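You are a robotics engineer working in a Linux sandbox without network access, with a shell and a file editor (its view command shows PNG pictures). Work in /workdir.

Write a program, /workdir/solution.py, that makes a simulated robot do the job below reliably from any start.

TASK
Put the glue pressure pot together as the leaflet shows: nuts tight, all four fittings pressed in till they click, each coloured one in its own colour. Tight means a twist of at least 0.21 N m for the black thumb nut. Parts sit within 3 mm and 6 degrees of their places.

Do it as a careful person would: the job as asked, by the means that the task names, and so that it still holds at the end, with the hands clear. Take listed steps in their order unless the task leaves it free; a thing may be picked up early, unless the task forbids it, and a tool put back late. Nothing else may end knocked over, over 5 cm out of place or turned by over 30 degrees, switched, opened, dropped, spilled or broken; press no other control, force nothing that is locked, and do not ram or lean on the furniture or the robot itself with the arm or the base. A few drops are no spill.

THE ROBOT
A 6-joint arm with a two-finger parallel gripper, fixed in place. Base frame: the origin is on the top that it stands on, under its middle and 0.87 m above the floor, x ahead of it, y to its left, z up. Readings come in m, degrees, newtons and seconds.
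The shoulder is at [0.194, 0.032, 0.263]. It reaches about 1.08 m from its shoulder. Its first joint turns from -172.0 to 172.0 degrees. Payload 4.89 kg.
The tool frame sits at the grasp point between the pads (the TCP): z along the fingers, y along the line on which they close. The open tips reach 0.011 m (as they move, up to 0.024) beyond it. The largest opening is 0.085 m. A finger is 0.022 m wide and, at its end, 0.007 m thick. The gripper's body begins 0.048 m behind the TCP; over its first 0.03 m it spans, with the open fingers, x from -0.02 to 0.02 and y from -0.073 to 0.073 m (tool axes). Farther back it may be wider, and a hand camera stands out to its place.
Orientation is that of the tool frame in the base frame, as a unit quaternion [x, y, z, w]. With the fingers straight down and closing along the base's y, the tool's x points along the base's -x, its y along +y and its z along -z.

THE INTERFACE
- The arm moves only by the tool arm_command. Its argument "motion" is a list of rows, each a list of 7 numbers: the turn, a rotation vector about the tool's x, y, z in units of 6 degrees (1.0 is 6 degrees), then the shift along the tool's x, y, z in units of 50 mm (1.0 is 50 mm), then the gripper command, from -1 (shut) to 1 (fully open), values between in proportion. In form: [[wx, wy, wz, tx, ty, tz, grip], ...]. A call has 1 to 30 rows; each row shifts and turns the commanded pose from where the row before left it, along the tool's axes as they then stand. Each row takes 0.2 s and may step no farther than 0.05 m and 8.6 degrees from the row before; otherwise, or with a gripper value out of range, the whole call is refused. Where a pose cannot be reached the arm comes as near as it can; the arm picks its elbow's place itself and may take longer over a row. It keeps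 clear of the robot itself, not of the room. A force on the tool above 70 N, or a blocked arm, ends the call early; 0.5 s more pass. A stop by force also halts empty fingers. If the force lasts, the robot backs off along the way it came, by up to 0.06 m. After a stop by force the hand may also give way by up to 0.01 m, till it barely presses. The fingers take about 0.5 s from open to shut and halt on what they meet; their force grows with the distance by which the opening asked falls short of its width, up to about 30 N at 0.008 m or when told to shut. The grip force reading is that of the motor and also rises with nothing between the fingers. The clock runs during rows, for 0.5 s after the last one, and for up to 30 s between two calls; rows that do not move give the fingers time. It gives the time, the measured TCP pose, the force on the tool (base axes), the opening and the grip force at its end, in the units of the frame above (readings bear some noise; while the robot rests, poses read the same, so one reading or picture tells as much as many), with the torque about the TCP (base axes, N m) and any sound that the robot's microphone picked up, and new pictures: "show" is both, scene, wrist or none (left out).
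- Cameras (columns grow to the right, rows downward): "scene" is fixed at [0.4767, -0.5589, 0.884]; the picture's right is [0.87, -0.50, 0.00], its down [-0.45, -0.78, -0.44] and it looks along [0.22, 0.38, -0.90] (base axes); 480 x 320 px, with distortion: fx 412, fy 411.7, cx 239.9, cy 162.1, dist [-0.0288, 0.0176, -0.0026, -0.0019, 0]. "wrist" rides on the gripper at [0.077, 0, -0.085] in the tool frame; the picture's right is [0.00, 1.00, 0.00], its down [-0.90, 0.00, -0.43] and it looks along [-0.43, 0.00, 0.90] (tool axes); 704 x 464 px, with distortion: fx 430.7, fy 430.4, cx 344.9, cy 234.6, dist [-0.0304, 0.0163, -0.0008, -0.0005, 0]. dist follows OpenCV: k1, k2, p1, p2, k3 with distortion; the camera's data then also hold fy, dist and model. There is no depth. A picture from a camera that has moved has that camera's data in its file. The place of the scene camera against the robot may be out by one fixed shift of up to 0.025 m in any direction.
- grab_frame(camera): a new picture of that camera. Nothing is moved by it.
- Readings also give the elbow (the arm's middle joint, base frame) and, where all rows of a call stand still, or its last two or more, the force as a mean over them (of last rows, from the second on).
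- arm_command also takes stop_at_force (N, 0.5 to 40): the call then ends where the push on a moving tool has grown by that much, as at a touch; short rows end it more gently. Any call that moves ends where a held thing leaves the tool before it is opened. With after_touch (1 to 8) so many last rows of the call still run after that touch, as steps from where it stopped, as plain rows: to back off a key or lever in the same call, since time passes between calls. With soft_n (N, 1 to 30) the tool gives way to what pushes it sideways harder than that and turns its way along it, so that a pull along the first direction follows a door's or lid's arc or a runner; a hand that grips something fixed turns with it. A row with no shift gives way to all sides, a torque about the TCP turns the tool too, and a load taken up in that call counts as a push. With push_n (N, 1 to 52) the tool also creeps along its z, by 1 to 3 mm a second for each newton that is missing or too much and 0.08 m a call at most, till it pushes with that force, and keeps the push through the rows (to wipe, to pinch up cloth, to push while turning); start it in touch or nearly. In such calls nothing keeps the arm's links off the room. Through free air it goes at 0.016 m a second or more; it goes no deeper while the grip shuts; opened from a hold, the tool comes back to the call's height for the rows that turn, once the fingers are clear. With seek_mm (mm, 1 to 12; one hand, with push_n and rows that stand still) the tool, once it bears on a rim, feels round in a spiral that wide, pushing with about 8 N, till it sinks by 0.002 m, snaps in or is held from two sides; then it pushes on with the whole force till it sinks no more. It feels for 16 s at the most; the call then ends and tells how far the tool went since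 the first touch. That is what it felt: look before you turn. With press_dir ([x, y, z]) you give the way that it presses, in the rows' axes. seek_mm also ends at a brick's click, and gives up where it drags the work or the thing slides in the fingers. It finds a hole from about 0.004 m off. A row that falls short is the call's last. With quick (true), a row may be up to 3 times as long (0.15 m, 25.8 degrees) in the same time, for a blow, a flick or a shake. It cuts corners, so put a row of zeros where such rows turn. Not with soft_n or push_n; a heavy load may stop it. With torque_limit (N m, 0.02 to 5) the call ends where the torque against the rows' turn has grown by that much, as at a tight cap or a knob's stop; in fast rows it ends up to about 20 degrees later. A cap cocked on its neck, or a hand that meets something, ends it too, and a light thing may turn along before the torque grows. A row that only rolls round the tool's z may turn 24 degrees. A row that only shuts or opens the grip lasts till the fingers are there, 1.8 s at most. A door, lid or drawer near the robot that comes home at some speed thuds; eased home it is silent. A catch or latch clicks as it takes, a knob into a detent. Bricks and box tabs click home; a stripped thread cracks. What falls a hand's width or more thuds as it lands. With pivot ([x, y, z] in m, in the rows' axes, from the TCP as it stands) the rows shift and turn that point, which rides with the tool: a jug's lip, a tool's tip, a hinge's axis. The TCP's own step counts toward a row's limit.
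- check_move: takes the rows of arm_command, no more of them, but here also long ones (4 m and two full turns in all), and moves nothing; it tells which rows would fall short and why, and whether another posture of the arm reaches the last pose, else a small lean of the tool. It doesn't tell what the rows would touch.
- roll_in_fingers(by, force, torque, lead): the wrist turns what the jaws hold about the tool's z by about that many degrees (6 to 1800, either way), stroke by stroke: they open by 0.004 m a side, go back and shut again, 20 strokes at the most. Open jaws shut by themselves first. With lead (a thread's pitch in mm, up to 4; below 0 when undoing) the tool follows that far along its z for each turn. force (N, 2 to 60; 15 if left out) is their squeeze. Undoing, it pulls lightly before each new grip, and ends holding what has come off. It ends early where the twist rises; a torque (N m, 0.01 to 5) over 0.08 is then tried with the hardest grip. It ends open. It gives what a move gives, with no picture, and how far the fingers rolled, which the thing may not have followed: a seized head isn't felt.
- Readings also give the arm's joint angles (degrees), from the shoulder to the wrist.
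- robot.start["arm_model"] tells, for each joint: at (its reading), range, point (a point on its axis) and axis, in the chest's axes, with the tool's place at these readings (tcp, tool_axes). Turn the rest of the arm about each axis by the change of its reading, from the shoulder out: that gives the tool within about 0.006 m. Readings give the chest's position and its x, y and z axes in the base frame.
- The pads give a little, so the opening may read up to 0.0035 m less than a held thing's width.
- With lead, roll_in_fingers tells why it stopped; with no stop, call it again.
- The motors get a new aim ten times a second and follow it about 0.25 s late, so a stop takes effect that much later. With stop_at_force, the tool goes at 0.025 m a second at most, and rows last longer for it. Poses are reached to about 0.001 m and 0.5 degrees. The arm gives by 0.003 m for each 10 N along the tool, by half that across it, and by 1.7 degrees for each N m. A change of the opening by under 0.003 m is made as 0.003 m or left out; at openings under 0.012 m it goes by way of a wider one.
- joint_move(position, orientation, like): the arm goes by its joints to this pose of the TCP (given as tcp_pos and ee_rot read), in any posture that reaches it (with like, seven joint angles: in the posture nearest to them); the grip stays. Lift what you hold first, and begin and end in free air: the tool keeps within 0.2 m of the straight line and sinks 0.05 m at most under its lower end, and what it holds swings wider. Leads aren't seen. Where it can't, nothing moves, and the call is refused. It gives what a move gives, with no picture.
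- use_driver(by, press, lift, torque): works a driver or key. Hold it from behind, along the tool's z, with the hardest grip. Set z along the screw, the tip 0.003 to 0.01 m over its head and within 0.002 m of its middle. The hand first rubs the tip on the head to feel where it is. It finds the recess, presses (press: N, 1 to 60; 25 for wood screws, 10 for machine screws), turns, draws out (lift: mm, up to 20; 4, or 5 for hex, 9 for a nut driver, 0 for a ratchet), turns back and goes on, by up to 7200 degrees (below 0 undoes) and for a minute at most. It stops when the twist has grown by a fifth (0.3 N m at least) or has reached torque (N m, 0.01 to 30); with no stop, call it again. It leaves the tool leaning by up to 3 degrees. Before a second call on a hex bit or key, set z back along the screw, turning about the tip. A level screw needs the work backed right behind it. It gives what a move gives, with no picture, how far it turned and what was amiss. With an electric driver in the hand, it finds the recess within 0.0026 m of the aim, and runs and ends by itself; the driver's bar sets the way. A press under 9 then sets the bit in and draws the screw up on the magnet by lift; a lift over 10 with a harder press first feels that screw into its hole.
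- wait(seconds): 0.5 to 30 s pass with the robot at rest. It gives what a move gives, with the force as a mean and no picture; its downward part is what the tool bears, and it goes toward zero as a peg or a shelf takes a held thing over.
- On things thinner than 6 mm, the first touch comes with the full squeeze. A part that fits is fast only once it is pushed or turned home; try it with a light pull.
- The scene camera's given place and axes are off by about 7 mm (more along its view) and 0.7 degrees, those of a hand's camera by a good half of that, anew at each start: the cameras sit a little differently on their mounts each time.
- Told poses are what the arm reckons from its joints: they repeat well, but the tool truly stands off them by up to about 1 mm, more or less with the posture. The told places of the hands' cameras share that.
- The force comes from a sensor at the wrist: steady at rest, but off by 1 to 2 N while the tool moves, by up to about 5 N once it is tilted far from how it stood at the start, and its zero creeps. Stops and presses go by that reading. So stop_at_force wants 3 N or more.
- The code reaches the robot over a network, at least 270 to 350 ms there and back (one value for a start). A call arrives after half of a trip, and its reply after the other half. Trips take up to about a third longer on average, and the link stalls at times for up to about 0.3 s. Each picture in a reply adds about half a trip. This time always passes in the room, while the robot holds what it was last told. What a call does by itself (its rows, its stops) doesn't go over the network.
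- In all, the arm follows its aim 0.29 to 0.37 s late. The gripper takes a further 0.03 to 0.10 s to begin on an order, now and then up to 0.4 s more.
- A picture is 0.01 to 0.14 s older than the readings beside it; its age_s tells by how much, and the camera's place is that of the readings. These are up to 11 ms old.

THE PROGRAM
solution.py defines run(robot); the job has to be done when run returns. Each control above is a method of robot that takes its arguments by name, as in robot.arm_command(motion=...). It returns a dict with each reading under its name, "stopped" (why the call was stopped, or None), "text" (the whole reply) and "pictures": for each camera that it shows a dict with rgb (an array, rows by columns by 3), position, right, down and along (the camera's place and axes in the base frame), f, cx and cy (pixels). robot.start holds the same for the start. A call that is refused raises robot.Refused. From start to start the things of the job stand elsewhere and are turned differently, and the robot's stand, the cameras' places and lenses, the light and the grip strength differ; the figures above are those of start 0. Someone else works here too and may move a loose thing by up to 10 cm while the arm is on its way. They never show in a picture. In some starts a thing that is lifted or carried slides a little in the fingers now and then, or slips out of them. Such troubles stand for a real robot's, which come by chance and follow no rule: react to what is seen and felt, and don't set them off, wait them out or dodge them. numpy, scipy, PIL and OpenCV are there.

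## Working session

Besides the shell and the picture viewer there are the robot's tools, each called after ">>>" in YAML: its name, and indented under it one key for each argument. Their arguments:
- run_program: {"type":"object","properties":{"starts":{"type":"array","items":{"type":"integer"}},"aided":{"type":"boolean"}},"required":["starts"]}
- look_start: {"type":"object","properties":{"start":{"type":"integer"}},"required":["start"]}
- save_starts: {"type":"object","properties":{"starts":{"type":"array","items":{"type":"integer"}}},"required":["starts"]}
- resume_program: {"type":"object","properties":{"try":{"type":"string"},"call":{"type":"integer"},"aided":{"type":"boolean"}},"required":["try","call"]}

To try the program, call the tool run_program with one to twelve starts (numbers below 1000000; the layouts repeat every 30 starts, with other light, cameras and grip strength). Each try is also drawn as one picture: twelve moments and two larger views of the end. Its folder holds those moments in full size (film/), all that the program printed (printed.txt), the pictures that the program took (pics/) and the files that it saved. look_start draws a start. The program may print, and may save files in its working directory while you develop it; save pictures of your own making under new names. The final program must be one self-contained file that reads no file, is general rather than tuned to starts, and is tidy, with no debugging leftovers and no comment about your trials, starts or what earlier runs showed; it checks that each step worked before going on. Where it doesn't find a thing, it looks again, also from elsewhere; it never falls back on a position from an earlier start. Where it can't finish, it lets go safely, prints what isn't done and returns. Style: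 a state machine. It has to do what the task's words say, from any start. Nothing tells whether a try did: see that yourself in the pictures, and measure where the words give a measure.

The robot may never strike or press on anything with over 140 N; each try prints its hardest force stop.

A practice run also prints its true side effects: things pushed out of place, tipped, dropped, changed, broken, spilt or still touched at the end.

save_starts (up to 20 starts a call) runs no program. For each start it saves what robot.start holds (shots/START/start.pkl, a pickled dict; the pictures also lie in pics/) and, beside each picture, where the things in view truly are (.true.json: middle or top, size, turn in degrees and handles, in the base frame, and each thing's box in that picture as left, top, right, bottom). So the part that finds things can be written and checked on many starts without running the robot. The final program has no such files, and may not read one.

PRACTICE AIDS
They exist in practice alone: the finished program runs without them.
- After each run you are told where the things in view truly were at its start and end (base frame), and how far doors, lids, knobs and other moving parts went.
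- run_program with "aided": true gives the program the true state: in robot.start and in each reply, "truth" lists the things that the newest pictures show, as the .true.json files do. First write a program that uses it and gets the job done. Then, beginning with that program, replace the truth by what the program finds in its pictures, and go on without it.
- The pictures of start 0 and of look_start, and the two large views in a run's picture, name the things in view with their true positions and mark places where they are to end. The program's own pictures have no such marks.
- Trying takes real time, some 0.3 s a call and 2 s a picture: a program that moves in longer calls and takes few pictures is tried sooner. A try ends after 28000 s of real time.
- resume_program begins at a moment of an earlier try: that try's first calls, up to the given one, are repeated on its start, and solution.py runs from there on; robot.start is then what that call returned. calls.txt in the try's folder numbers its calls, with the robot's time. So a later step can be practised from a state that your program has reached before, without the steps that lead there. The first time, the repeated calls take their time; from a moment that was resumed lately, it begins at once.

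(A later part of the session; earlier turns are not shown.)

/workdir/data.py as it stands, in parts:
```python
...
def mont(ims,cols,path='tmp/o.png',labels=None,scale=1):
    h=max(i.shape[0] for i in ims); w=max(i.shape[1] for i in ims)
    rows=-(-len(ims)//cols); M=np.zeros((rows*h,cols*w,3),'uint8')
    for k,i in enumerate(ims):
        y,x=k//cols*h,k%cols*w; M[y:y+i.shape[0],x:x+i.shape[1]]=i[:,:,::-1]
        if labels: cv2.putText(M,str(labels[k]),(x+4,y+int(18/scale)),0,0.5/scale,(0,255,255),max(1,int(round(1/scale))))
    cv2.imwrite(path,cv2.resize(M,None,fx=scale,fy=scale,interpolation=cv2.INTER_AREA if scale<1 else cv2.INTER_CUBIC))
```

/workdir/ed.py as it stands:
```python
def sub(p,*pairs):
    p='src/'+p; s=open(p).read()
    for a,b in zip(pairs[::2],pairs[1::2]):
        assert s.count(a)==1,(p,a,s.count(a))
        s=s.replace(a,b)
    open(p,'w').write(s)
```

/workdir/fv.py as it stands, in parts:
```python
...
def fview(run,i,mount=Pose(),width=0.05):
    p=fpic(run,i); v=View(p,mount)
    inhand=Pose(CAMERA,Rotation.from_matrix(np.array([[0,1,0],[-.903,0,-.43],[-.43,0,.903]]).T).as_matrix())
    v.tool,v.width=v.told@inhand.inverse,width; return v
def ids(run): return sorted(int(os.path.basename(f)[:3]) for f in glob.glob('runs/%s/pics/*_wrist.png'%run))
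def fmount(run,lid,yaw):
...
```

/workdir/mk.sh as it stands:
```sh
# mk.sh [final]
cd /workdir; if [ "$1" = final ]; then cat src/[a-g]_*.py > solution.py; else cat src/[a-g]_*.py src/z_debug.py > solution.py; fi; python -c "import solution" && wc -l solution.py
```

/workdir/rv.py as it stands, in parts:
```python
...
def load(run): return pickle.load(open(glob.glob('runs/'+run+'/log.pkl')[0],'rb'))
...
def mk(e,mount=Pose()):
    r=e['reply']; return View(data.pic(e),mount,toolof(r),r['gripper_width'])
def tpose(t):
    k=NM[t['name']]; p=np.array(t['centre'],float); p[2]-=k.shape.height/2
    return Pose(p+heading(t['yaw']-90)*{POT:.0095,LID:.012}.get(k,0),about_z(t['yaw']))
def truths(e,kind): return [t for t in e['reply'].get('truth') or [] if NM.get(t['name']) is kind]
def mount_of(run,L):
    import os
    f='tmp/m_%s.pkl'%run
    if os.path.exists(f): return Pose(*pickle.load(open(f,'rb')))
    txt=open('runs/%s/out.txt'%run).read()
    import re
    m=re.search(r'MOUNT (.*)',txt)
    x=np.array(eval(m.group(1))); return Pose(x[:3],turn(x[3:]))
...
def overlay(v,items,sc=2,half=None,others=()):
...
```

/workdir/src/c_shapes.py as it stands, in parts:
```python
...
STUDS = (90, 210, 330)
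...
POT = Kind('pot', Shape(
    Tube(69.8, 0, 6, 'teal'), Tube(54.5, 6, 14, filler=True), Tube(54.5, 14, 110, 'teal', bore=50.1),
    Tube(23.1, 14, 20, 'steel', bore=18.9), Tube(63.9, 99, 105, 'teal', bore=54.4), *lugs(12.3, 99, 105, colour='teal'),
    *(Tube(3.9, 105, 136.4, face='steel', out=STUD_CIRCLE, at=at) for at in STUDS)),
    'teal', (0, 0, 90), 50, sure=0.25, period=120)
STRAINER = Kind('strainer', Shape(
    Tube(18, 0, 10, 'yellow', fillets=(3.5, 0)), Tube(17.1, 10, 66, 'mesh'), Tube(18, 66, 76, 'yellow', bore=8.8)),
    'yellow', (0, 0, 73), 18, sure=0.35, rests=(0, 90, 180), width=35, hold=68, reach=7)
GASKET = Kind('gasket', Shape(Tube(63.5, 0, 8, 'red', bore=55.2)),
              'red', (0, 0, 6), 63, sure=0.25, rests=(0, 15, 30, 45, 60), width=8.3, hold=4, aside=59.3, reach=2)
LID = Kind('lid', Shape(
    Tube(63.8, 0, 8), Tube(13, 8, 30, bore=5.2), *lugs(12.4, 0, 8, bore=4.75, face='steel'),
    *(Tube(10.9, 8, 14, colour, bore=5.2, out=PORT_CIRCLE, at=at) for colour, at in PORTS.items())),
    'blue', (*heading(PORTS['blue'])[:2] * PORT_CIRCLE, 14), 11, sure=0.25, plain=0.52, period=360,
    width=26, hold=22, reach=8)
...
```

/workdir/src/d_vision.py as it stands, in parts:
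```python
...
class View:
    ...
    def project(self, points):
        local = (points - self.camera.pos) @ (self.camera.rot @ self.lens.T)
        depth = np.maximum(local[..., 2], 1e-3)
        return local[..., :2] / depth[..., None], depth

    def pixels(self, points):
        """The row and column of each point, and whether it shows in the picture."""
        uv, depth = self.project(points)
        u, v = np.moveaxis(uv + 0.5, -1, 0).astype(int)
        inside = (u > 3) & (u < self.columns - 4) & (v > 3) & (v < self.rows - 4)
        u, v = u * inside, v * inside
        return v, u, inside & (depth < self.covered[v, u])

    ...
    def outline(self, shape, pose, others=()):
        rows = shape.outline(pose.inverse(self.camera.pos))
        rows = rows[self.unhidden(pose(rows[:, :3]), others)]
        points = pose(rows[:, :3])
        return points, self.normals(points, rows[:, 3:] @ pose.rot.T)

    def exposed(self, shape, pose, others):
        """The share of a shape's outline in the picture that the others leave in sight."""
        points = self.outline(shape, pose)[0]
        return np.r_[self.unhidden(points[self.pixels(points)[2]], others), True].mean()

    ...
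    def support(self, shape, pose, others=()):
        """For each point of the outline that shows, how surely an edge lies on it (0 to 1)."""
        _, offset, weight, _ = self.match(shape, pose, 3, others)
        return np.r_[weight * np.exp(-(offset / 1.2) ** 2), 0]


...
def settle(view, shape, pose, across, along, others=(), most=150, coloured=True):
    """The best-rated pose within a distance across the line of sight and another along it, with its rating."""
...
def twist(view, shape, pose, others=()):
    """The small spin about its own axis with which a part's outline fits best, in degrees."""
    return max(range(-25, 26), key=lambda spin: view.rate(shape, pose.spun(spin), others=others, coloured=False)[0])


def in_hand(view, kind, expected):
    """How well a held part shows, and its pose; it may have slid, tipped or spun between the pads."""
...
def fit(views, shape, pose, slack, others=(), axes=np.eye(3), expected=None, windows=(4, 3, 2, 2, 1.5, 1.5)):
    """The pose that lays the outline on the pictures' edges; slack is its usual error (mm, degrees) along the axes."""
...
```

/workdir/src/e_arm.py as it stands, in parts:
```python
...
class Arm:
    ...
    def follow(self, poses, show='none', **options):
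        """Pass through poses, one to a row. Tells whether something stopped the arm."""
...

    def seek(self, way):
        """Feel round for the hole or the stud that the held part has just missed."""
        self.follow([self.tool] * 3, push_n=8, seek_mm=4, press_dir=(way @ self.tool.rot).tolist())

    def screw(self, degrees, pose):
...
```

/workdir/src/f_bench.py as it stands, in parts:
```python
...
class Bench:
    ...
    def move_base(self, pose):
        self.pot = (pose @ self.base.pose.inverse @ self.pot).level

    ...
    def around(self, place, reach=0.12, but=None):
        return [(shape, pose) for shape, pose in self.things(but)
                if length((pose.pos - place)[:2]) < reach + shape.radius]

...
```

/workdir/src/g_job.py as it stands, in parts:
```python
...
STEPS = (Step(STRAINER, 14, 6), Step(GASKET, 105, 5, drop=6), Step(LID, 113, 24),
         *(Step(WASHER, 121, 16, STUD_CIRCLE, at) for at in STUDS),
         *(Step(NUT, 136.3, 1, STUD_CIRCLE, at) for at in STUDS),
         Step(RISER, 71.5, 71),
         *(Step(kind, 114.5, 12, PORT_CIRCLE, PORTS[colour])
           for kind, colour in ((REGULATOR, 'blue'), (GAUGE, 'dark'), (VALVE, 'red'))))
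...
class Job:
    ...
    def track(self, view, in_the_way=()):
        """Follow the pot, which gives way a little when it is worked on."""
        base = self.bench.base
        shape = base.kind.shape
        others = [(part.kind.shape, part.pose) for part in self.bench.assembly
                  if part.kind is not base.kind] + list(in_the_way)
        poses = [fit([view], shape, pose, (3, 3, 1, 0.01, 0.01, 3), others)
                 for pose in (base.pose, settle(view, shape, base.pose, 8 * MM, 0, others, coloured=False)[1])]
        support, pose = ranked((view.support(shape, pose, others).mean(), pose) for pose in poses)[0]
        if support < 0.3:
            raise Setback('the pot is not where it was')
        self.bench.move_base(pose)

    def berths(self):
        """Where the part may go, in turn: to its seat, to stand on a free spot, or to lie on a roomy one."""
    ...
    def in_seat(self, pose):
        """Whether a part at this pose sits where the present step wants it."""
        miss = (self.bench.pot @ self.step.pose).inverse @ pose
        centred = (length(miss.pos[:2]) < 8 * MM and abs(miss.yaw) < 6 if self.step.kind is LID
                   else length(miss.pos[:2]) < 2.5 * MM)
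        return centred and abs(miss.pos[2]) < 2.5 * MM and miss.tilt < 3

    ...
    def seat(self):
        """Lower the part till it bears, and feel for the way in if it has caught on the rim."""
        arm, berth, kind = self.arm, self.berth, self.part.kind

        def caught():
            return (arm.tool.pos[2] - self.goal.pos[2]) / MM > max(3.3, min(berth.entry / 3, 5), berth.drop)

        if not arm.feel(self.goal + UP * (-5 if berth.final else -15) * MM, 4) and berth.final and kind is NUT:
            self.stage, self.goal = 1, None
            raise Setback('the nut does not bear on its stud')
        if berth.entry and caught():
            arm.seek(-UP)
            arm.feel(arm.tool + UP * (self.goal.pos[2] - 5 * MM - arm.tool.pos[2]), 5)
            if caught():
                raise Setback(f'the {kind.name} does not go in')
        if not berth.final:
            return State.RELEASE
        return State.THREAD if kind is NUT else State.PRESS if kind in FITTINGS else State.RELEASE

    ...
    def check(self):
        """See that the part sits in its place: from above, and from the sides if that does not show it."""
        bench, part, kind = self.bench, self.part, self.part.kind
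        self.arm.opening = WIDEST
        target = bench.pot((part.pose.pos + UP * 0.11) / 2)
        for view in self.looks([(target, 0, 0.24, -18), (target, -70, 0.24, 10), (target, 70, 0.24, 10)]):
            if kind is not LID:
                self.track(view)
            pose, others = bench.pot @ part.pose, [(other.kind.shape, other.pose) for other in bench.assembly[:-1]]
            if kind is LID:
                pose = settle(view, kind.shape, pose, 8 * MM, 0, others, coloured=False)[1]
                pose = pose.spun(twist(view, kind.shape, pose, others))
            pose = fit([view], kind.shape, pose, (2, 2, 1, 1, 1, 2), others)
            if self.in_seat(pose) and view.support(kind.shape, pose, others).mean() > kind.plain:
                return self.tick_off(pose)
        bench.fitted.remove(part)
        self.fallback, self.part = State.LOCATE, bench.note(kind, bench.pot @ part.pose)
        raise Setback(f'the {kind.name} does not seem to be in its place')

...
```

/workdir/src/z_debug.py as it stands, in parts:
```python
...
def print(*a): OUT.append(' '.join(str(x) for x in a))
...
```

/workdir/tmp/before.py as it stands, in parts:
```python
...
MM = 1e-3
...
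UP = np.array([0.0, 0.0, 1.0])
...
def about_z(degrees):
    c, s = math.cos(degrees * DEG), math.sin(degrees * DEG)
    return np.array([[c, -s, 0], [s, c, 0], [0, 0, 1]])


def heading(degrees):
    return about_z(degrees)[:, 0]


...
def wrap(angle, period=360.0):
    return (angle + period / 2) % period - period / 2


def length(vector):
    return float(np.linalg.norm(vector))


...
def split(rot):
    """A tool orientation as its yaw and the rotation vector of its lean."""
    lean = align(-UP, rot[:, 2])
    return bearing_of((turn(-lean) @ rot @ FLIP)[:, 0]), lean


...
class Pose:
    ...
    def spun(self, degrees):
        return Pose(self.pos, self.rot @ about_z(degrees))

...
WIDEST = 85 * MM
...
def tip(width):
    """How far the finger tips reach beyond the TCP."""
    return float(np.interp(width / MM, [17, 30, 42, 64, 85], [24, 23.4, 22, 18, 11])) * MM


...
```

View /workdir/tmp/o.png

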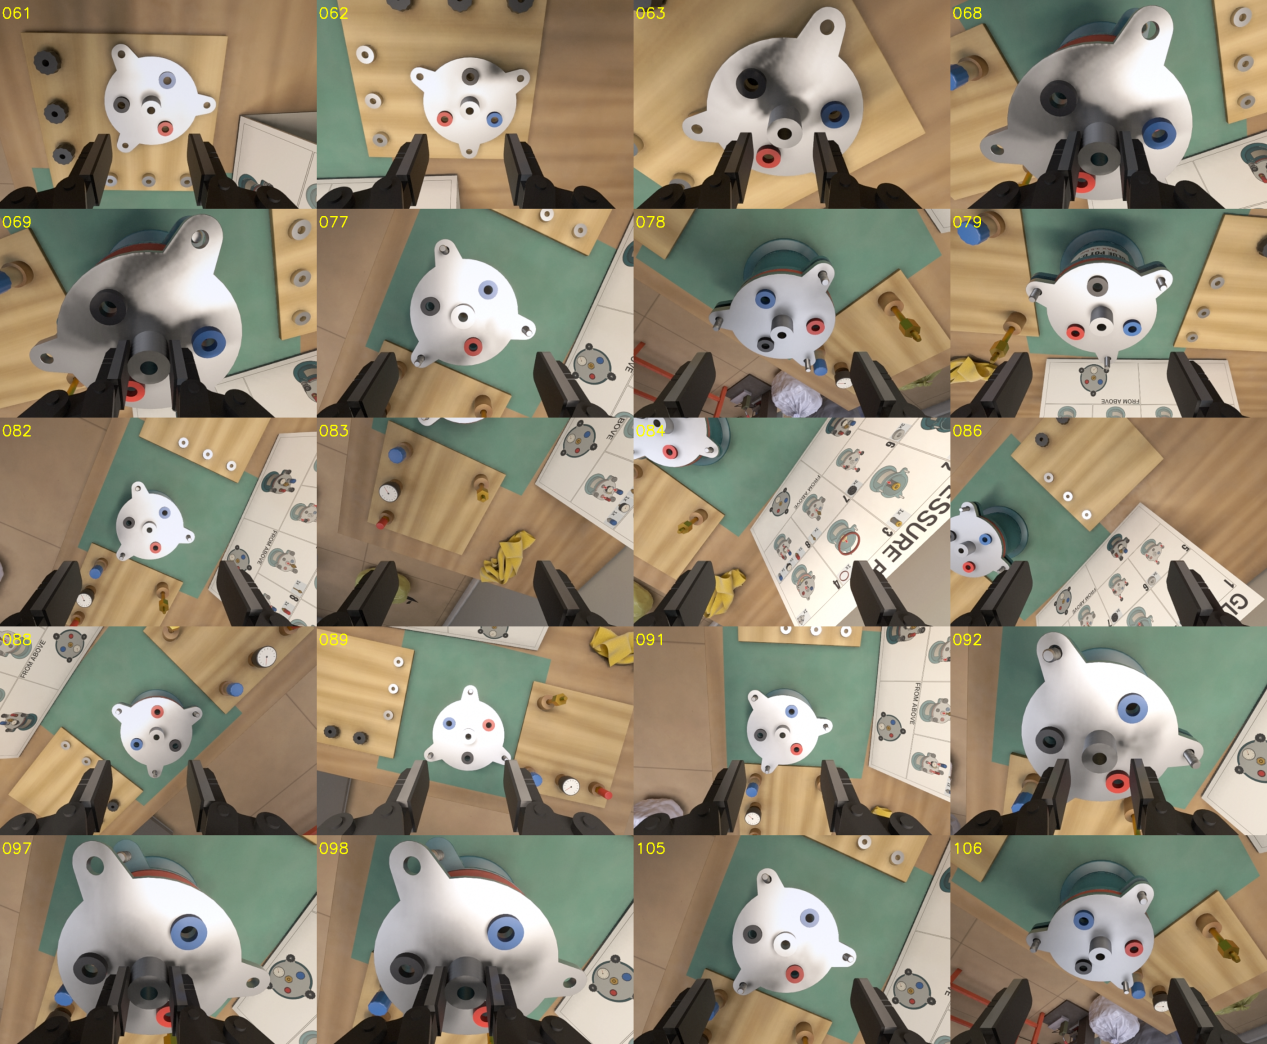

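```bash
cd /workdir && export OMP_NUM_THREADS=1 OPENBLAS_NUM_THREADS=1 && cat > t_l54.py <<'EOF'
from fv import *
ims=[]
for run,lid,ly,pot,py in (('027_start54',[0.549,0.027,-0.107],-44,[0.738,-0.239,-0.061],-26),('027_start53',[0.544,0.029,-0.107],-45,[0.747,-0.218,-0.061],-34)):
    M=fmount(run,lid,ly); P=tpose(dict(name='pressure pot',centre=pot,yaw=py)); print(run,'pot',P.pos.round(4),py)
    others=[(GASKET.shape,P@STEPS[1].pose)]
    for i in (55,59,61):
        if i in ids(run):
            v=fview(run,i,M,WIDEST); p=fit([v],POT.shape,P,(3,3,1,.01,.01,3),others); print(i,'pot',p.pos.round(4),'%.1f'%p.yaw,'%.2f'%v.support(POT.shape,p,others).mean())
    for i in (68,69):
        v=fview(run,i,M,0.026); g=fview(run,63,M); L0=tpose(dict(name='pressure pot lid',centre=lid,yaw=ly))
        e=Pose(v.tool.pos+UP*(-(tip(.026)-8*MM)-22*MM),about_z(py)); s,h=in_hand(v,LID,e)
        print(i,'lid',h.pos.round(4),'yaw %.1f tilt %.1f sup %.2f'%(h.yaw,h.tilt,s),'tool',v.tool.pos.round(4),'%.1f'%split(v.tool.rot)[0])
        o=others+[(LID.shape,h)]
        for q in (P,settle(v,POT.shape,P,8*MM,0,o,coloured=False)[1]):
            p=fit([v],POT.shape,q,(3,3,1,.01,.01,3),o); sup=v.support(POT.shape,p,o); print('   pot',p.pos.round(4),'%.1f'%p.yaw,'%.2f n%d'%(sup.mean(),len(sup)))
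        im=overlay(v,[(LID.shape,h)],1); Q,_=v.outline(POT.shape,P,o); 
        for q in v.project(Q[v.pixels(Q)[2]])[0]: cv2.circle(im,(int(q[0]),int(q[1])),1,(255,255,0),-1)
        ims.append(im)
    for i in (77,78,79):
        v=fview(run,i,M,WIDEST); pose=P@STEPS[2].pose; o=others+[(POT.shape,P)]
        pose=settle(v,LID.shape,pose,15*MM,0,o,coloured=False)[1]; pose=pose.spun(twist(v,LID.shape,pose,o)); pose=fit([v],LID.shape,pose,(2,2,1,1,1,2),o)
        print(i,'lid',pose.pos.round(4),'yaw %.1f tilt %.1f sup %.2f'%(pose.yaw,pose.tilt,v.support(LID.shape,pose,o).mean()))
data.mont(ims,2,scale=0.9)
EOF
python t_l54.py; grep -h -B1 -A0 "^seat *lid" runs/02[0-3]*/out.txt | grep -c "tool went"; grep -h "^seat *lid" runs/02[0-3]*/out.txt | wc -l;  grep -h -B3 -A2 "^seat *lid" runs/023*/out.txt | cut -c1-190 | head -50
```

```text
5 views
027_start54 pot [ 0.7338 -0.2475 -0.1292] -26
59 pot [ 0.7338 -0.2474 -0.1296] -26.3 0.69
61 pot [ 0.7338 -0.2475 -0.1292] -26.0 0.00
68 lid [ 0.7338 -0.2481  0.0251] yaw -26.8 tilt 0.5 sup 0.80 tool [ 0.7337 -0.2483  0.062 ] 25.3
   pot [ 0.7341 -0.2467 -0.1292] -25.1 0.65 n41
   pot [ 0.7345 -0.247  -0.1289] -25.5 0.63 n39
69 lid [ 0.7341 -0.2461  0.0126] yaw -25.2 tilt 0.3 sup 0.79 tool [ 0.7338 -0.2458  0.0495] 26.9
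   pot [ 0.7339 -0.2465 -0.1291] -25.1 0.61 n40
   pot [ 0.7336 -0.2462 -0.129 ] -25.1 0.61 n43
77 lid [ 0.7295 -0.2522 -0.0169] yaw -34.5 tilt 0.1 sup 0.80
78 lid [ 0.7299 -0.2508 -0.0154] yaw -34.5 tilt 0.4 sup 0.63
79 lid [ 0.7302 -0.2517 -0.0181] yaw -34.5 tilt 0.4 sup 0.76
5 views
027_start53 pot [ 0.7417 -0.2259 -0.1292] -34
59 pot [ 0.7411 -0.2265 -0.1297] -34.1 0.66
61 pot [ 0.7417 -0.2259 -0.1292] -34.0 0.00
68 lid [ 0.7407 -0.2279  0.025 ] yaw -34.9 tilt 0.2 sup 0.80 tool [ 0.7411 -0.2279  0.0624] 17.9
   pot [ 0.7419 -0.2251 -0.1292] -33.4 0.57 n55
   pot [ 0.7425 -0.2254 -0.1289] -33.6 0.68 n51
69 lid [ 0.7421 -0.2252  0.0127] yaw -33.9 tilt 0.4 sup 0.80 tool [ 0.7427 -0.2253  0.0501] 18.9
   pot [ 0.7415 -0.225  -0.1292] -33.7 0.58 n61
   pot [ 0.7415 -0.2249 -0.129 ] -33.8 0.58 n60
77 lid [ 0.738  -0.2319 -0.0169] yaw -42.6 tilt 0.2 sup 0.81
78 lid [ 0.7378 -0.2285 -0.0147] yaw -42.7 tilt 0.2 sup 0.47
79 lid [ 0.7391 -0.2313 -0.0184] yaw -42.6 tilt 0.3 sup 0.76
13
24
approach  lid      #43 t266 c0.8 s0.75 [ 0.536  0.02  -0.107] err [ 0.6  0.8 -0.3] tilt 0/0 yaw 0 stage 0 yaw 8 lean 0
grasp     lid      #46 t272 c0.0  w 25.6 grip 31
aim       lid      #48 t281 c3.1 h0.79 s0.41 h0.77 s0.44 held err [ 0.1  0.6 -0.1] tilt 0/0 yaw -0 | pot err [-0.4  1.9 -1.6] tilt 0/0 yaw 1 | yaw -5 lean 0
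seat      lid      #49 t286 c0.0  at [ 0.6 -0.4  0.3] F [0.8, -0.4, -2.0]
check     lid      #52 t294 c0.4 s0.78 miss [-0.  -0.2 -0. ] err [0. 1. 0.] tilt 0/0 yaw 1
locate    washer   #54 t303 c0.7 r0.84 [ 0.584 -0.12  -0.118] err [0.1 0.4 0.2] tilt 0/0 yaw 45
--
grasp     lid      #49 t285 c0.0  w 25.5 grip 39
aim       lid      #51 t294 c2.9 h0.81 s0.49 h0.80 s0.57 held err [-0.8 -0.5 -0.7] tilt 0/0 yaw -0 | pot err [-0.5  0.9 -1.9] tilt 0/0 yaw 1 | yaw 20 lean 0
       the tool went since the first touch: [-0.0011, -0.0021, -0.0 None [0.2, 8.6, 2.8]
seat      lid      #54 t318 c0.0  at [-1.3 -2.7 -0.9] F [0.6, 4.5, -1.4]
check     lid      #58 t331 c0.7 s0.76 miss [ 0.  -0.2 -0. ] err [-0.3  0.  -0.6] tilt 0/0 yaw 0
locate    washer   #60 t341 c0.6 r0.76 [ 0.627 -0.077 -0.119] err [-0.8 -0.6 -1. ] tilt 0/0 yaw 45
--
grasp     lid      #47 t262 c0.0  w 25.5 grip 34
aim       lid      #49 t271 c3.3 h0.80 s0.61 h0.81 s0.53 held err [-0.4 -0.6 -0.1] tilt 0/0 yaw 0 | pot err [ 0.3  1.5 -1.4] tilt 0/0 yaw 2 | yaw 29 lean 0
       the tool went since the first touch: [-0.0002, -0.0012, -0.0 stopped in row 3: it sank and bears again, or is held from two sides;  [-1.2, -0.7, -1.8]
seat      lid      #52 t281 c0.0  at [ 0.1 -1.2 -0.1] F [-0.3, -1.0, -2.0]
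check     lid      #55 t289 c0.4 s0.86 miss [-0.  -0.3 -0. ] err [-0.3  0.7 -0.4] tilt 0/0 yaw 0
locate    washer   #57 t299 c0.7 r0.74 [ 0.591 -0.121 -0.118] err [-0.2  0.1 -0.2] tilt 0/0 yaw 44
--
approach  lid      #44 t262 c0.7 s0.77 [ 0.536  0.02  -0.108] err [ 0.7  0.9 -0.8] tilt 0/0 yaw -0 stage 0 yaw 7 lean 0
grasp     lid      #47 t268 c0.0  w 25.5 grip 30
aim       lid      #49 t277 c3.2 h0.78 s0.45 h0.79 s0.48 held err [ 1.   0.6 -1.4] tilt 0/0 yaw -0 | pot err [ 2.   0.8 -1.7] tilt 0/0 yaw -0 | yaw 11 lean 0
seat      lid      #50 t282 c0.0  at [-0.1 -0.  -0.3] F [0.3, 0.2, -2.6]
check     lid      #53 t289 c0.4 s0.83 miss [ 0.2  0.1 -0. ] err [-0.1  0.9 -0.9] tilt 0/0 yaw -0
locate    washer   #55 t299 c0.7 r0.73 [ 0.628 -0.076 -0.12 ] err [ 0.2  0.4 -1.7] tilt 0/0 yaw 45
--
approach  lid      #44 t260 c0.8 s0.80 [ 0.536  0.02  -0.108] err [ 0.2 -0.  -0.7] tilt 0/0 yaw 0 stage 0 yaw 8 lean 0
grasp     lid      #47 t266 c0.0  w 25.7 grip 34
aim       lid      #49 t275 c3.3 h0.81 s0.51 h0.82 s0.48 held err [-0.5  1.  -0.5] tilt 0/0 yaw 0 | pot err [ 0.1  0.7 -1.4] tilt 0/0 yaw 0 | yaw 4 lean 0
seat      lid      #50 t280 c0.0  at [ 0.  -0.3 -0.1] F [0.4, -0.6, -2.6]
check     lid      #53 t287 c0.4 s0.84 miss [-0.1  0.1 -0. ] err [ 0.3  0.7 -0.4] tilt 0/0 yaw 0
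locate    washer   #55 t298 c0.9 r0.73 [ 0.627 -0.076 -0.119] err [-0.5  0.3 -0.7] tilt 0/0 yaw 45
--
grasp     lid      #60 t325 c0.0  w 25.6 grip 43
aim       lid      #63 t337 c4.0 h0.81 s0.46 h0.81 s0.58 h0.81 s0.54 held err [0.7 0.6 0.2] tilt 0/0 yaw -1 | pot err [ 1.4  0.4 -1.2] tilt 0/0 yaw -0 | yaw 2 lean 0
       the tool went since the first touch: [-0.0019, 0.0012, -0.00 None [5.2, -1.8, 0.5]
seat      lid      #66 t360 c0.0  at [-2.2  0.6 -0.6] F [2.8, -1.5, -2.9]
check     lid      #69 t368 c0.3 s0.79 miss [-0.3 -0.1 -0. ] err [ 0.5 -0.3 -0. ] tilt 0/0 yaw -0
locate    washer   #71 t378 c0.6 r0.79 [ 0.585 -0.12  -0.118] err [ 0.6  0.2 -0.3] tilt 0/0 yaw 45
--
grasp     lid      #47 t271 c0.0  w 25.5 grip 41
aim       lid      #49 t280 c3.0 h0.79 s0.63 h0.78 s0.60 held err [ 0.4 -0.3 -0.3] tilt 0/0 yaw -1 | pot err [ 1.1  0.7 -0.8] tilt 0/0 yaw 1 | yaw 9 lean 0
       the tool went since the first touch: [-0.0003, 0.0, -0.024] stopped in row 3: it sank and bears again, or is held from two sides;  [0.4, -0.9, -1.4]
seat      lid      #52 t289 c0.0  at [-1.   0.5 -0.4] F [0.1, -0.3, -1.9]
check     lid      #55 t296 c0.4 s0.79 miss [-0.   0.1 -0. ] err [ 0.1 -0.6 -0.1] tilt 0/0 yaw -0
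locate    washer   #57 t306 c0.6 r0.83 [ 0.585 -0.12  -0.118] err [-0.4 -0.2 -0.2] tilt 0/0 yaw 44
--
grasp     lid      #47 t272 c0.0  w 25.6 grip 34
```

View /workdir/tmp/o.png

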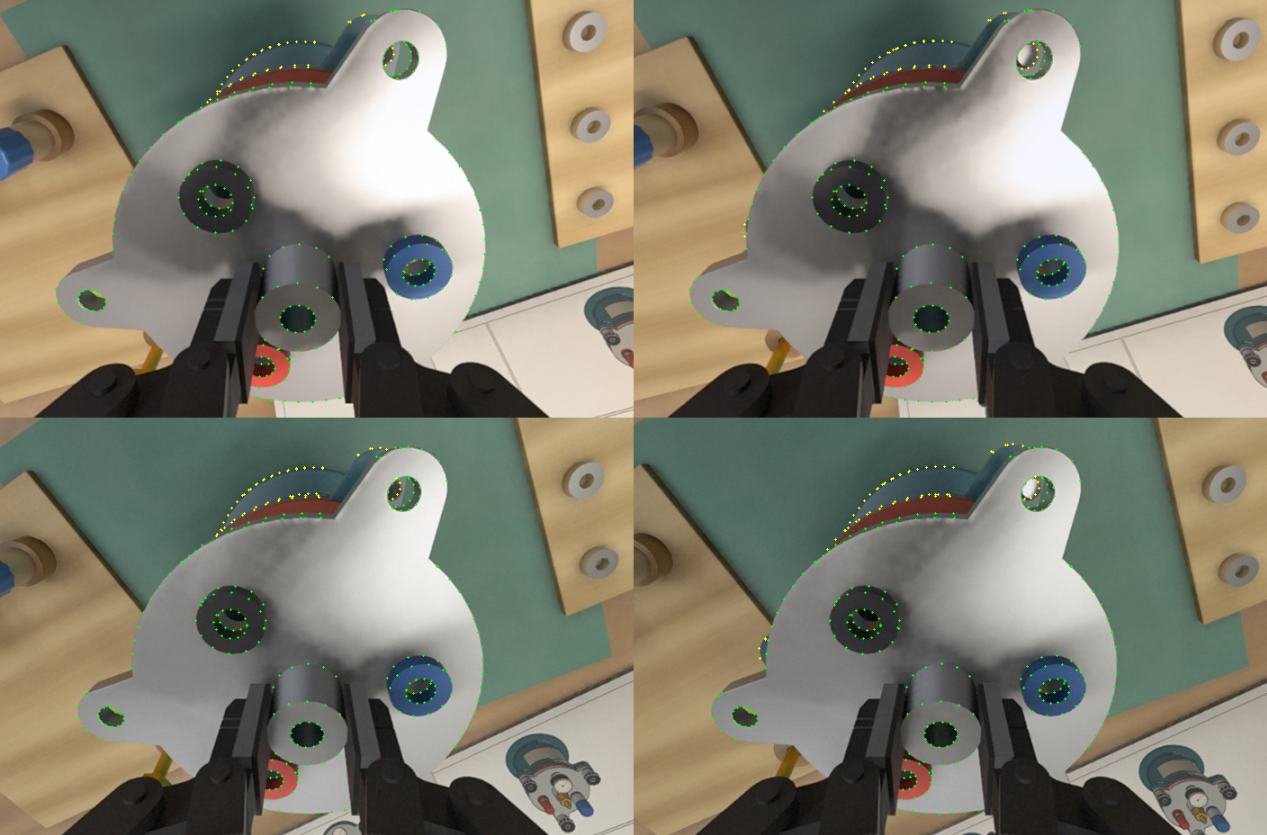

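```bash
cd /workdir && export OMP_NUM_THREADS=1 OPENBLAS_NUM_THREADS=1 && cat > t_lidaim.py <<'EOF'
from rv import *
R=[]
for run in sys.argv[1:]:
    L=load(run); M=mount_of(run,L)
    I=[i for i,e in enumerate(L) if e['name']==LID.name and e['tag']=='seat']
    if not I: continue
    i0=I[0]; seek=any('push_n' in L[j]['kw'] for j in range(i0,i0+3))
    A=[j for j in range(i0) if L[j]['name']==LID.name and L[j]['tag'] in('carry','aim') and 'wrist' in L[j]['reply']['pictures']]
    C=[j for j in range(i0) if L[j]['name']==GASKET.name and L[j]['tag']=='check' and 'wrist' in L[j]['reply']['pictures']]
    if not C or not truths(L[A[-1]],POT) or not truths(L[A[-1]],LID): continue
    P=tpose(truths(L[A[-1]],POT)[0]); H=tpose(truths(L[A[-1]],LID)[0]); g=[(GASKET.shape,P@STEPS[1].pose),(STRAINER.shape,P@STEPS[0].pose)]
    v=mk(L[C[-1]],M); a=fit([v],POT.shape,P,(3,3,1,.01,.01,3),g); a=fit([v],POT.shape,a,(3,3,1,.01,.01,3),g)
    b=c=a
    for j in A[-2:]:
        w=mk(L[j],M); h=in_hand(w,LID,tpose(truths(L[j],LID)[0]))[1]; o=g+[(LID.shape,h)]
        b=fit([w],POT.shape,b,(3,3,1,.01,.01,3),o); c=fit([w],POT.shape,c,(.4,.4,.2,.01,.01,.2),o)
    def rel(p): return np.r_[((p.pos-P.pos)-(h.pos-H.pos))[:2]/MM,wrap(p.yaw-P.yaw)-wrap(h.yaw-H.yaw)]
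    # how far the real aim was from estimate a, at the studs
    def gap(p): return max(length((p(heading(s)*.076)-h(heading(s)*.076))[:2]) for s in STUDS)/MM
    R.append(np.r_[rel(a),rel(b),rel(c),seek,gap(a),gap(b),w.exposed(POT.shape,a,o),w.support(POT.shape,a,o).mean(),v.exposed(POT.shape,a,g)])
    print(run,R[-1].round(1),flush=True)
np.save('tmp/la_%s.npy'%sys.argv[1],R)
EOF
(python t_lidaim.py $(ls runs/0{19,20}_*/log.pkl | cut -d/ -f2) > tmp/a.txt & python t_lidaim.py $(ls runs/0{21,22,23}_*/log.pkl | cut -d/ -f2) > tmp/b.txt; wait); python - <<'EOF'
import numpy as np,glob
R=np.concatenate([np.load(f) for f in glob.glob('/workdir/tmp/la_*.npy')]); np.set_printoptions(suppress=True,precision=2)
print(len(R),'mean',R[:,:9].mean(0),'rms',np.sqrt((R[:,:9]**2).mean(0)))
for s in (0,1): print('seek',s,'gap to a',np.sort(R[R[:,9]==s,10]),'\n gap to b',np.sort(R[R[:,9]==s,11]))
print('exposed',np.percentile(R[:,12],[0,50,100]),'support',np.percentile(R[:,13],[0,10,50,100]),'exposed in check',np.percentile(R[:,14],[0,50,100]))
EOF
```

```text
31 mean [0.04 0.23 0.1  0.24 0.6  0.55 0.04 0.26 0.12] rms [0.44 0.58 0.42 0.59 1.05 0.81 0.43 0.58 0.42]
seek 0 gap to a [0.41 0.76 0.93 0.98 1.21 1.61 1.7  1.74 1.81 1.91 2.11 2.3  2.37 2.63] 
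 gap to b [0.7  0.78 0.84 0.87 1.12 1.13 1.27 1.72 1.85 1.96 2.11 2.35 3.09 3.46]
seek 1 gap to a [ 0.96  1.22  1.46  1.47  1.62  1.71  1.74  1.86  1.91  1.99  2.09  2.18
  2.32  2.47  2.72  2.96 10.72] 
 gap to b [ 0.52  0.76  1.11  1.12  1.23  1.36  1.39  1.91  1.95  2.03  2.04  2.17
  2.6   2.61  2.74  2.9  10.11]
exposed [0.1  0.16 0.2 ] support [0.16 0.22 0.35 0.61] exposed in check [0.71 0.77 0.78]
```

```bash
cd /workdir && python - <<'EOF'
from ed import sub
sub('g_job.py','''        """Follow the pot, which gives way a little when it is worked on."""
        base = self.bench.base
        shape = base.kind.shape
        others = [(part.kind.shape, part.pose) for part in self.bench.assembly
                  if part.kind is not base.kind] + list(in_the_way)
''','''        """Follow the pot, which gives way when it is worked on. A mere glimpse of it tells only of large shifts."""
        base = self.bench.base
        shape = base.kind.shape
        others = [thing for thing in self.bench.around(base.middle, 0.08) if thing[0] is not shape] + list(in_the_way)
''',
'''        self.bench.move_base(pose)

    def berths''','''        if view.exposed(shape, pose, others) > 0.3 or length(pose.pos - base.pose.pos) > 4 * MM:
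            self.bench.move_base(pose)

    def berths''',
'(length(miss.pos[:2]) < 8 * MM and abs(miss.yaw) < 6 if','(length(miss.pos[:2]) < 15 * MM and abs(miss.yaw) < 11 if',
'pose = settle(view, kind.shape, pose, 8 * MM, 0, others, coloured=False)[1]','pose = settle(view, kind.shape, pose, 15 * MM, 0, others, coloured=False)[1]',
'arm.seek(-UP)','arm.seek(2.5 if kind is LID else 4)')
sub('e_arm.py','''    def seek(self, way):
        """Feel round for the hole or the stud that the held part has just missed."""
        self.follow([self.tool] * 3, push_n=8, seek_mm=4, press_dir=(way @ self.tool.rot).tolist())
''','''    def seek(self, spiral):
        """Feel round, so many mm wide, for the hole or the stud that the held part has just missed."""
        self.follow([self.tool] * 3, push_n=8, seek_mm=spiral, press_dir=(-UP @ self.tool.rot).tolist())
''')
EOF
sh mk.sh; awk 'length>120' src/[a-g]_*.py; cat sm.sh
```

```text
1879 solution.py
# sm.sh RUN : setbacks per start
for d in runs/$1_start*; do echo "$(basename $d): $(grep -h '^[A-Z]' $d/out.txt | cut -c1-64 | sed 's/CARRY: the part slipped out of the fingers/slip/; s/Forced drop of the/FD/' | uniq -c | sed 's/^ *1 //; s/^ *//' | tr '\n' '|' | sed 's/FD \([a-z ]*\)|slip/FD \1/g' | cut -c1-${2:-900})"; done
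```

>>> run_program:
  starts: [53,54,56,57,58,59]
  aided: true

```text
start 53: the program ran to its end; ended at 1392 s after 247 calls; force stops 0; side effects: none; picture: runs/028_start53/film.png
truly, at the start (base frame, m): pressure pot middle [0.747, -0.218, -0.061], turned -34.0 degrees; glue strainer middle [0.848, -0.354, -0.084], turned -43.0 degrees; lid gasket middle [0.977, -0.413, -0.118], turned -43.0 degrees; pressure pot lid middle [0.544, 0.029, -0.107], turned -45.0 degrees; thick washer middle [0.584, -0.12, -0.118], turned -45.0 degrees; thick washer middle [0.628, -0.076, -0.118], turned -45.0 degrees; thick washer middle [0.672, -0.032, -0.118], turned -45.0 degrees; black thumb nut middle [0.405, -0.033, -0.113], turned -45.0 degrees; black thumb nut middle [0.453, -0.081, -0.113], turned -45.0 degrees; black thumb nut middle [0.501, -0.129, -0.113], turned -45.0 degrees; blue air regulator middle [0.793, -0.419, -0.089], turned -43.0 degrees; black pressure gauge middle [0.856, -0.477, -0.097], turned -43.0 degrees; red safety valve middle [0.918, -0.535, -0.095], turned -43.0 degrees; brass riser pipe middle [0.905, -0.291, -0.068], turned -43.0 degrees; lid board middle [0.536, -0.03, -0.126], turned -45.0 degrees
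truly, at the end (base frame, m): pressure pot middle [0.745, -0.217, -0.061], turned -35.0 degrees; pressure pot lid middle [0.746, -0.215, -0.002], turned -35.0 degrees; black thumb nut middle [0.772, -0.293, 0.007], turned -3.0 degrees; black thumb nut middle [0.664, -0.218, 0.007], turned -3.0 degrees; black thumb nut middle [0.783, -0.162, 0.007], turned -12.0 degrees; blue air regulator middle [0.722, -0.189, 0.014], turned -35.0 degrees; black pressure gauge middle [0.717, -0.258, 0.006], turned -30.0 degrees; red safety valve middle [0.779, -0.229, 0.008], turned -34.0 degrees; brass riser pipe middle [0.739, -0.225, -0.005], turned -35.0 degrees; pressure pot leaflet middle [0.961, 0.011, 0.003], turned -38.0 degrees; fittings board middle [0.913, -0.415, -0.111], turned -43.0 degrees; lid board middle [0.536, -0.03, -0.126], turned -45.0 degrees
APPROACH: the gasket is not where it was
The pressure pot is put together.

start 54: the program ran to its end; ended at 1346 s after 235 calls; force stops 0; side effects: none; picture: runs/028_start54/film.png
truly, at the start (base frame, m): pressure pot middle [0.738, -0.239, -0.061], turned -26.0 degrees; glue strainer middle [0.854, -0.348, -0.084], turned -45.0 degrees; lid gasket middle [0.982, -0.411, -0.118], turned -45.0 degrees; pressure pot lid middle [0.549, 0.027, -0.107], turned -44.0 degrees; thick washer middle [0.591, -0.121, -0.118], turned -44.0 degrees; thick washer middle [0.634, -0.077, -0.118], turned -44.0 degrees; thick washer middle [0.678, -0.032, -0.118], turned -44.0 degrees; black thumb nut middle [0.411, -0.037, -0.113], turned -44.0 degrees; black thumb nut middle [0.46, -0.084, -0.113], turned -44.0 degrees; black thumb nut middle [0.509, -0.132, -0.113], turned -44.0 degrees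; blue air regulator middle [0.798, -0.411, -0.089], turned -45.0 degrees; black pressure gauge middle [0.858, -0.471, -0.097], turned -45.0 degrees; red safety valve middle [0.918, -0.532, -0.095], turned -45.0 degrees; brass riser pipe middle [0.914, -0.288, -0.068], turned -45.0 degrees; lid board middle [0.542, -0.031, -0.126], turned -44.0 degrees; pressure pot leaflet middle [0.868, 0.035, 0.003], turned -41.0 degrees
truly, at the end (base frame, m): pressure pot middle [0.737, -0.239, -0.061], turned -27.0 degrees; lid gasket middle [0.733, -0.247, -0.021], turned 22.0 degrees; pressure pot lid middle [0.739, -0.237, -0.002], turned -27.0 degrees; black thumb nut middle [0.775, -0.31, 0.007], turned -11.0 degrees; black thumb nut middle [0.657, -0.252, 0.007], turned -33.0 degrees; black thumb nut middle [0.767, -0.179, 0.007], turned -1.0 degrees; blue air regulator middle [0.712, -0.214, 0.014], turned -57.0 degrees; black pressure gauge middle [0.715, -0.283, 0.006], turned -30.0 degrees; red safety valve middle [0.773, -0.245, 0.008], turned -27.0 degrees; brass riser pipe middle [0.733, -0.248, -0.005], turned -26.0 degrees; pressure pot leaflet middle [0.868, 0.035, 0.003], turned -41.0 degrees; fittings board middle [0.918, -0.411, -0.111], turned -45.0 degrees
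The pressure pot is put together.

start 56: the program ran to its end; ended at 1395 s after 245 calls; force stops 0; side effects: none; picture: runs/028_start56/film.png
truly, at the start (base frame, m): pressure pot middle [0.774, -0.219, -0.061], turned -49.0 degrees; glue strainer middle [0.854, -0.348, -0.084], turned -45.0 degrees; lid gasket middle [0.982, -0.411, -0.118], turned -45.0 degrees; pressure pot lid middle [0.544, 0.029, -0.107], turned -45.0 degrees; thick washer middle [0.584, -0.12, -0.118], turned -45.0 degrees; thick washer middle [0.628, -0.076, -0.118], turned -45.0 degrees; thick washer middle [0.672, -0.032, -0.118], turned -45.0 degrees; black thumb nut middle [0.405, -0.033, -0.113], turned -45.0 degrees; black thumb nut middle [0.453, -0.081, -0.113], turned -45.0 degrees; black thumb nut middle [0.501, -0.129, -0.113], turned -45.0 degrees; blue air regulator middle [0.798, -0.411, -0.089], turned -45.0 degrees; black pressure gauge middle [0.858, -0.471, -0.097], turned -45.0 degrees; red safety valve middle [0.918, -0.532, -0.095], turned -45.0 degrees; brass riser pipe middle [0.914, -0.288, -0.068], turned -45.0 degrees
truly, at the end (base frame, m): pressure pot middle [0.773, -0.219, -0.061], turned -49.0 degrees; pressure pot lid middle [0.775, -0.218, -0.002], turned -49.0 degrees; black thumb nut middle [0.78, -0.3, 0.007], turned -17.0 degrees; black thumb nut middle [0.694, -0.2, 0.007], turned -44.0 degrees; black thumb nut middle [0.824, -0.176, 0.007], turned -2.0 degrees; blue air regulator middle [0.759, -0.187, 0.014], turned -49.0 degrees; black pressure gauge middle [0.736, -0.252, 0.006], turned -48.0 degrees; red safety valve middle [0.804, -0.239, 0.008], turned -48.0 degrees; brass riser pipe middle [0.766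, -0.226, -0.005], turned -49.0 degrees; pressure pot leaflet middle [0.938, 0.016, 0.003], turned -44.0 degrees; fittings board middle [0.918, -0.411, -0.111], turned -45.0 degrees
The pressure pot is put together.

start 57: the program ran to its end; ended at 1369 s after 241 calls; force stops 0; side effects: none; picture: runs/028_start57/film.png
truly, at the start (base frame, m): pressure pot middle [0.718, -0.259, -0.061], turned -50.0 degrees; glue strainer middle [0.854, -0.348, -0.084], turned -45.0 degrees; lid gasket middle [0.982, -0.411, -0.118], turned -45.0 degrees; pressure pot lid middle [0.544, 0.029, -0.107], turned -45.0 degrees; thick washer middle [0.584, -0.12, -0.118], turned -45.0 degrees; thick washer middle [0.628, -0.076, -0.118], turned -45.0 degrees; thick washer middle [0.672, -0.032, -0.118], turned -45.0 degrees; black thumb nut middle [0.405, -0.033, -0.113], turned -45.0 degrees; black thumb nut middle [0.453, -0.081, -0.113], turned -45.0 degrees; black thumb nut middle [0.501, -0.129, -0.113], turned -45.0 degrees; blue air regulator middle [0.798, -0.411, -0.089], turned -45.0 degrees; black pressure gauge middle [0.858, -0.471, -0.097], turned -45.0 degrees; red safety valve middle [0.918, -0.532, -0.095], turned -45.0 degrees; brass riser pipe middle [0.914, -0.288, -0.068], turned -45.0 degrees
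truly, at the end (base frame, m): pressure pot middle [0.718, -0.26, -0.061], turned -52.0 degrees; pressure pot lid middle [0.719, -0.258, -0.002], turned -52.0 degrees; thick washer middle [0.721, -0.34, -0.005], turned -34.0 degrees; black thumb nut middle [0.722, -0.341, 0.007], turned -20.0 degrees; black thumb nut middle [0.64, -0.238, 0.007], turned -18.0 degrees; black thumb nut middle [0.77, -0.219, 0.007], turned -33.0 degrees; blue air regulator middle [0.704, -0.226, 0.014], turned -84.0 degrees; black pressure gauge middle [0.678, -0.29, 0.006], turned -53.0 degrees; red safety valve middle [0.747, -0.28, 0.008], turned -52.0 degrees; brass riser pipe middle [0.709, -0.265, -0.005], turned -51.0 degrees; fittings board middle [0.918, -0.411, -0.111], turned -45.0 degrees; pressure pot leaflet middle [0.915, 0.039, 0.003], turned -63.0 degrees
The pressure pot is put together.

start 58: the program ran to its end; ended at 1888 s after 309 calls; force stops 0; side effects: none; picture: runs/028_start58/film.png
truly, at the start (base frame, m): pressure pot middle [0.758, -0.249, -0.061], turned -44.0 degrees; glue strainer middle [0.849, -0.359, -0.084], turned -45.0 degrees; lid gasket middle [0.976, -0.423, -0.118], turned -45.0 degrees; pressure pot lid middle [0.543, 0.028, -0.107], turned -44.0 degrees; thick washer middle [0.585, -0.12, -0.118], turned -44.0 degrees; thick washer middle [0.628, -0.076, -0.118], turned -44.0 degrees; thick washer middle [0.671, -0.032, -0.118], turned -44.0 degrees; black thumb nut middle [0.405, -0.036, -0.113], turned -44.0 degrees; black thumb nut middle [0.453, -0.083, -0.113], turned -44.0 degrees; black thumb nut middle [0.502, -0.131, -0.113], turned -44.0 degrees; blue air regulator middle [0.792, -0.423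, -0.089], turned -45.0 degrees; black pressure gauge middle [0.852, -0.483, -0.097], turned -45.0 degrees; red safety valve middle [0.912, -0.543, -0.095], turned -45.0 degrees; brass riser pipe middle [0.91, -0.299, -0.068], turned -45.0 degrees; lid board middle [0.535, -0.031, -0.126], turned -44.0 degrees; pressure pot leaflet middle [0.861, 0.027, 0.003], turned -45.0 degrees
truly, at the end (base frame, m): pressure pot middle [0.758, -0.249, -0.061], turned -44.0 degrees; lid gasket middle [0.752, -0.256, -0.021], turned 4.0 degrees; pressure pot lid middle [0.761, -0.247, -0.002], turned -44.0 degrees; thick washer middle [0.805, -0.201, -0.005], turned -28.0 degrees; thick washer middle [0.671, -0.032, -0.118], turned -44.0 degrees; blue air regulator middle [0.792, -0.423, -0.089], turned -45.0 degrees; black pressure gauge middle [0.852, -0.483, -0.097], turned -45.0 degrees; red safety valve middle [0.912, -0.543, -0.095], turned -45.0 degrees; brass riser pipe middle [0.91, -0.299, -0.068], turned -45.0 degrees; fittings board middle [0.913, -0.423, -0.111], turned -45.0 degrees
the arm did not get where it was going
FINISH: the arm did not get where it was going
FINISH: the arm did not get where it was going
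FINISH: the arm did not get where it was going
Not done: fit the washer, fit the washer, fit the thumb nut, fit the t

start 59: the program ran to its end; ended at 1353 s after 236 calls; force stops 0; side effects: none; picture: runs/028_start59/film.png
truly, at the start (base frame, m): pressure pot middle [0.731, -0.215, -0.061], turned -30.0 degrees; glue strainer middle [0.835, -0.373, -0.084], turned -38.0 degrees; lid gasket middle [0.969, -0.42, -0.118], turned -38.0 degrees; pressure pot lid middle [0.544, 0.029, -0.107], turned -45.0 degrees; thick washer middle [0.584, -0.12, -0.118], turned -45.0 degrees; thick washer middle [0.628, -0.076, -0.118], turned -45.0 degrees; thick washer middle [0.672, -0.032, -0.118], turned -45.0 degrees; black thumb nut middle [0.405, -0.033, -0.113], turned -45.0 degrees; black thumb nut middle [0.453, -0.081, -0.113], turned -45.0 degrees; black thumb nut middle [0.501, -0.129, -0.113], turned -45.0 degrees; blue air regulator middle [0.786, -0.443, -0.089], turned -38.0 degrees; black pressure gauge middle [0.853, -0.495, -0.097], turned -38.0 degrees; red safety valve middle [0.92, -0.547, -0.095], turned -38.0 degrees; brass riser pipe middle [0.887, -0.306, -0.068], turned -38.0 degrees; lid board middle [0.536, -0.03, -0.126], turned -45.0 degrees; pressure pot leaflet middle [0.848, 0.07, 0.003], turned -36.0 degrees
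truly, at the end (base frame, m): pressure pot middle [0.73, -0.214, -0.061], turned -30.0 degrees; pressure pot lid middle [0.731, -0.211, -0.002], turned -30.0 degrees; black thumb nut middle [0.763, -0.288, 0.007], turned -10.0 degrees; black thumb nut middle [0.649, -0.222, 0.007], turned -5.0 degrees; black thumb nut middle [0.763, -0.156, 0.007], turned -11.0 degrees; blue air regulator middle [0.705, -0.187, 0.014], turned -30.0 degrees; black pressure gauge middle [0.705, -0.256, 0.006], turned -28.0 degrees; red safety valve middle [0.765, -0.221, 0.008], turned -29.0 degrees; brass riser pipe middle [0.725, -0.221, -0.005], turned -30.0 degrees; pressure pot leaflet middle [0.848, 0.07, 0.003], turned -36.0 degrees; fittings board middle [0.906, -0.428, -0.111], turned -38.0 degrees; lid board middle [0.536, -0.03, -0.126], turned -45.0 degrees
The pressure pot is put together.
```

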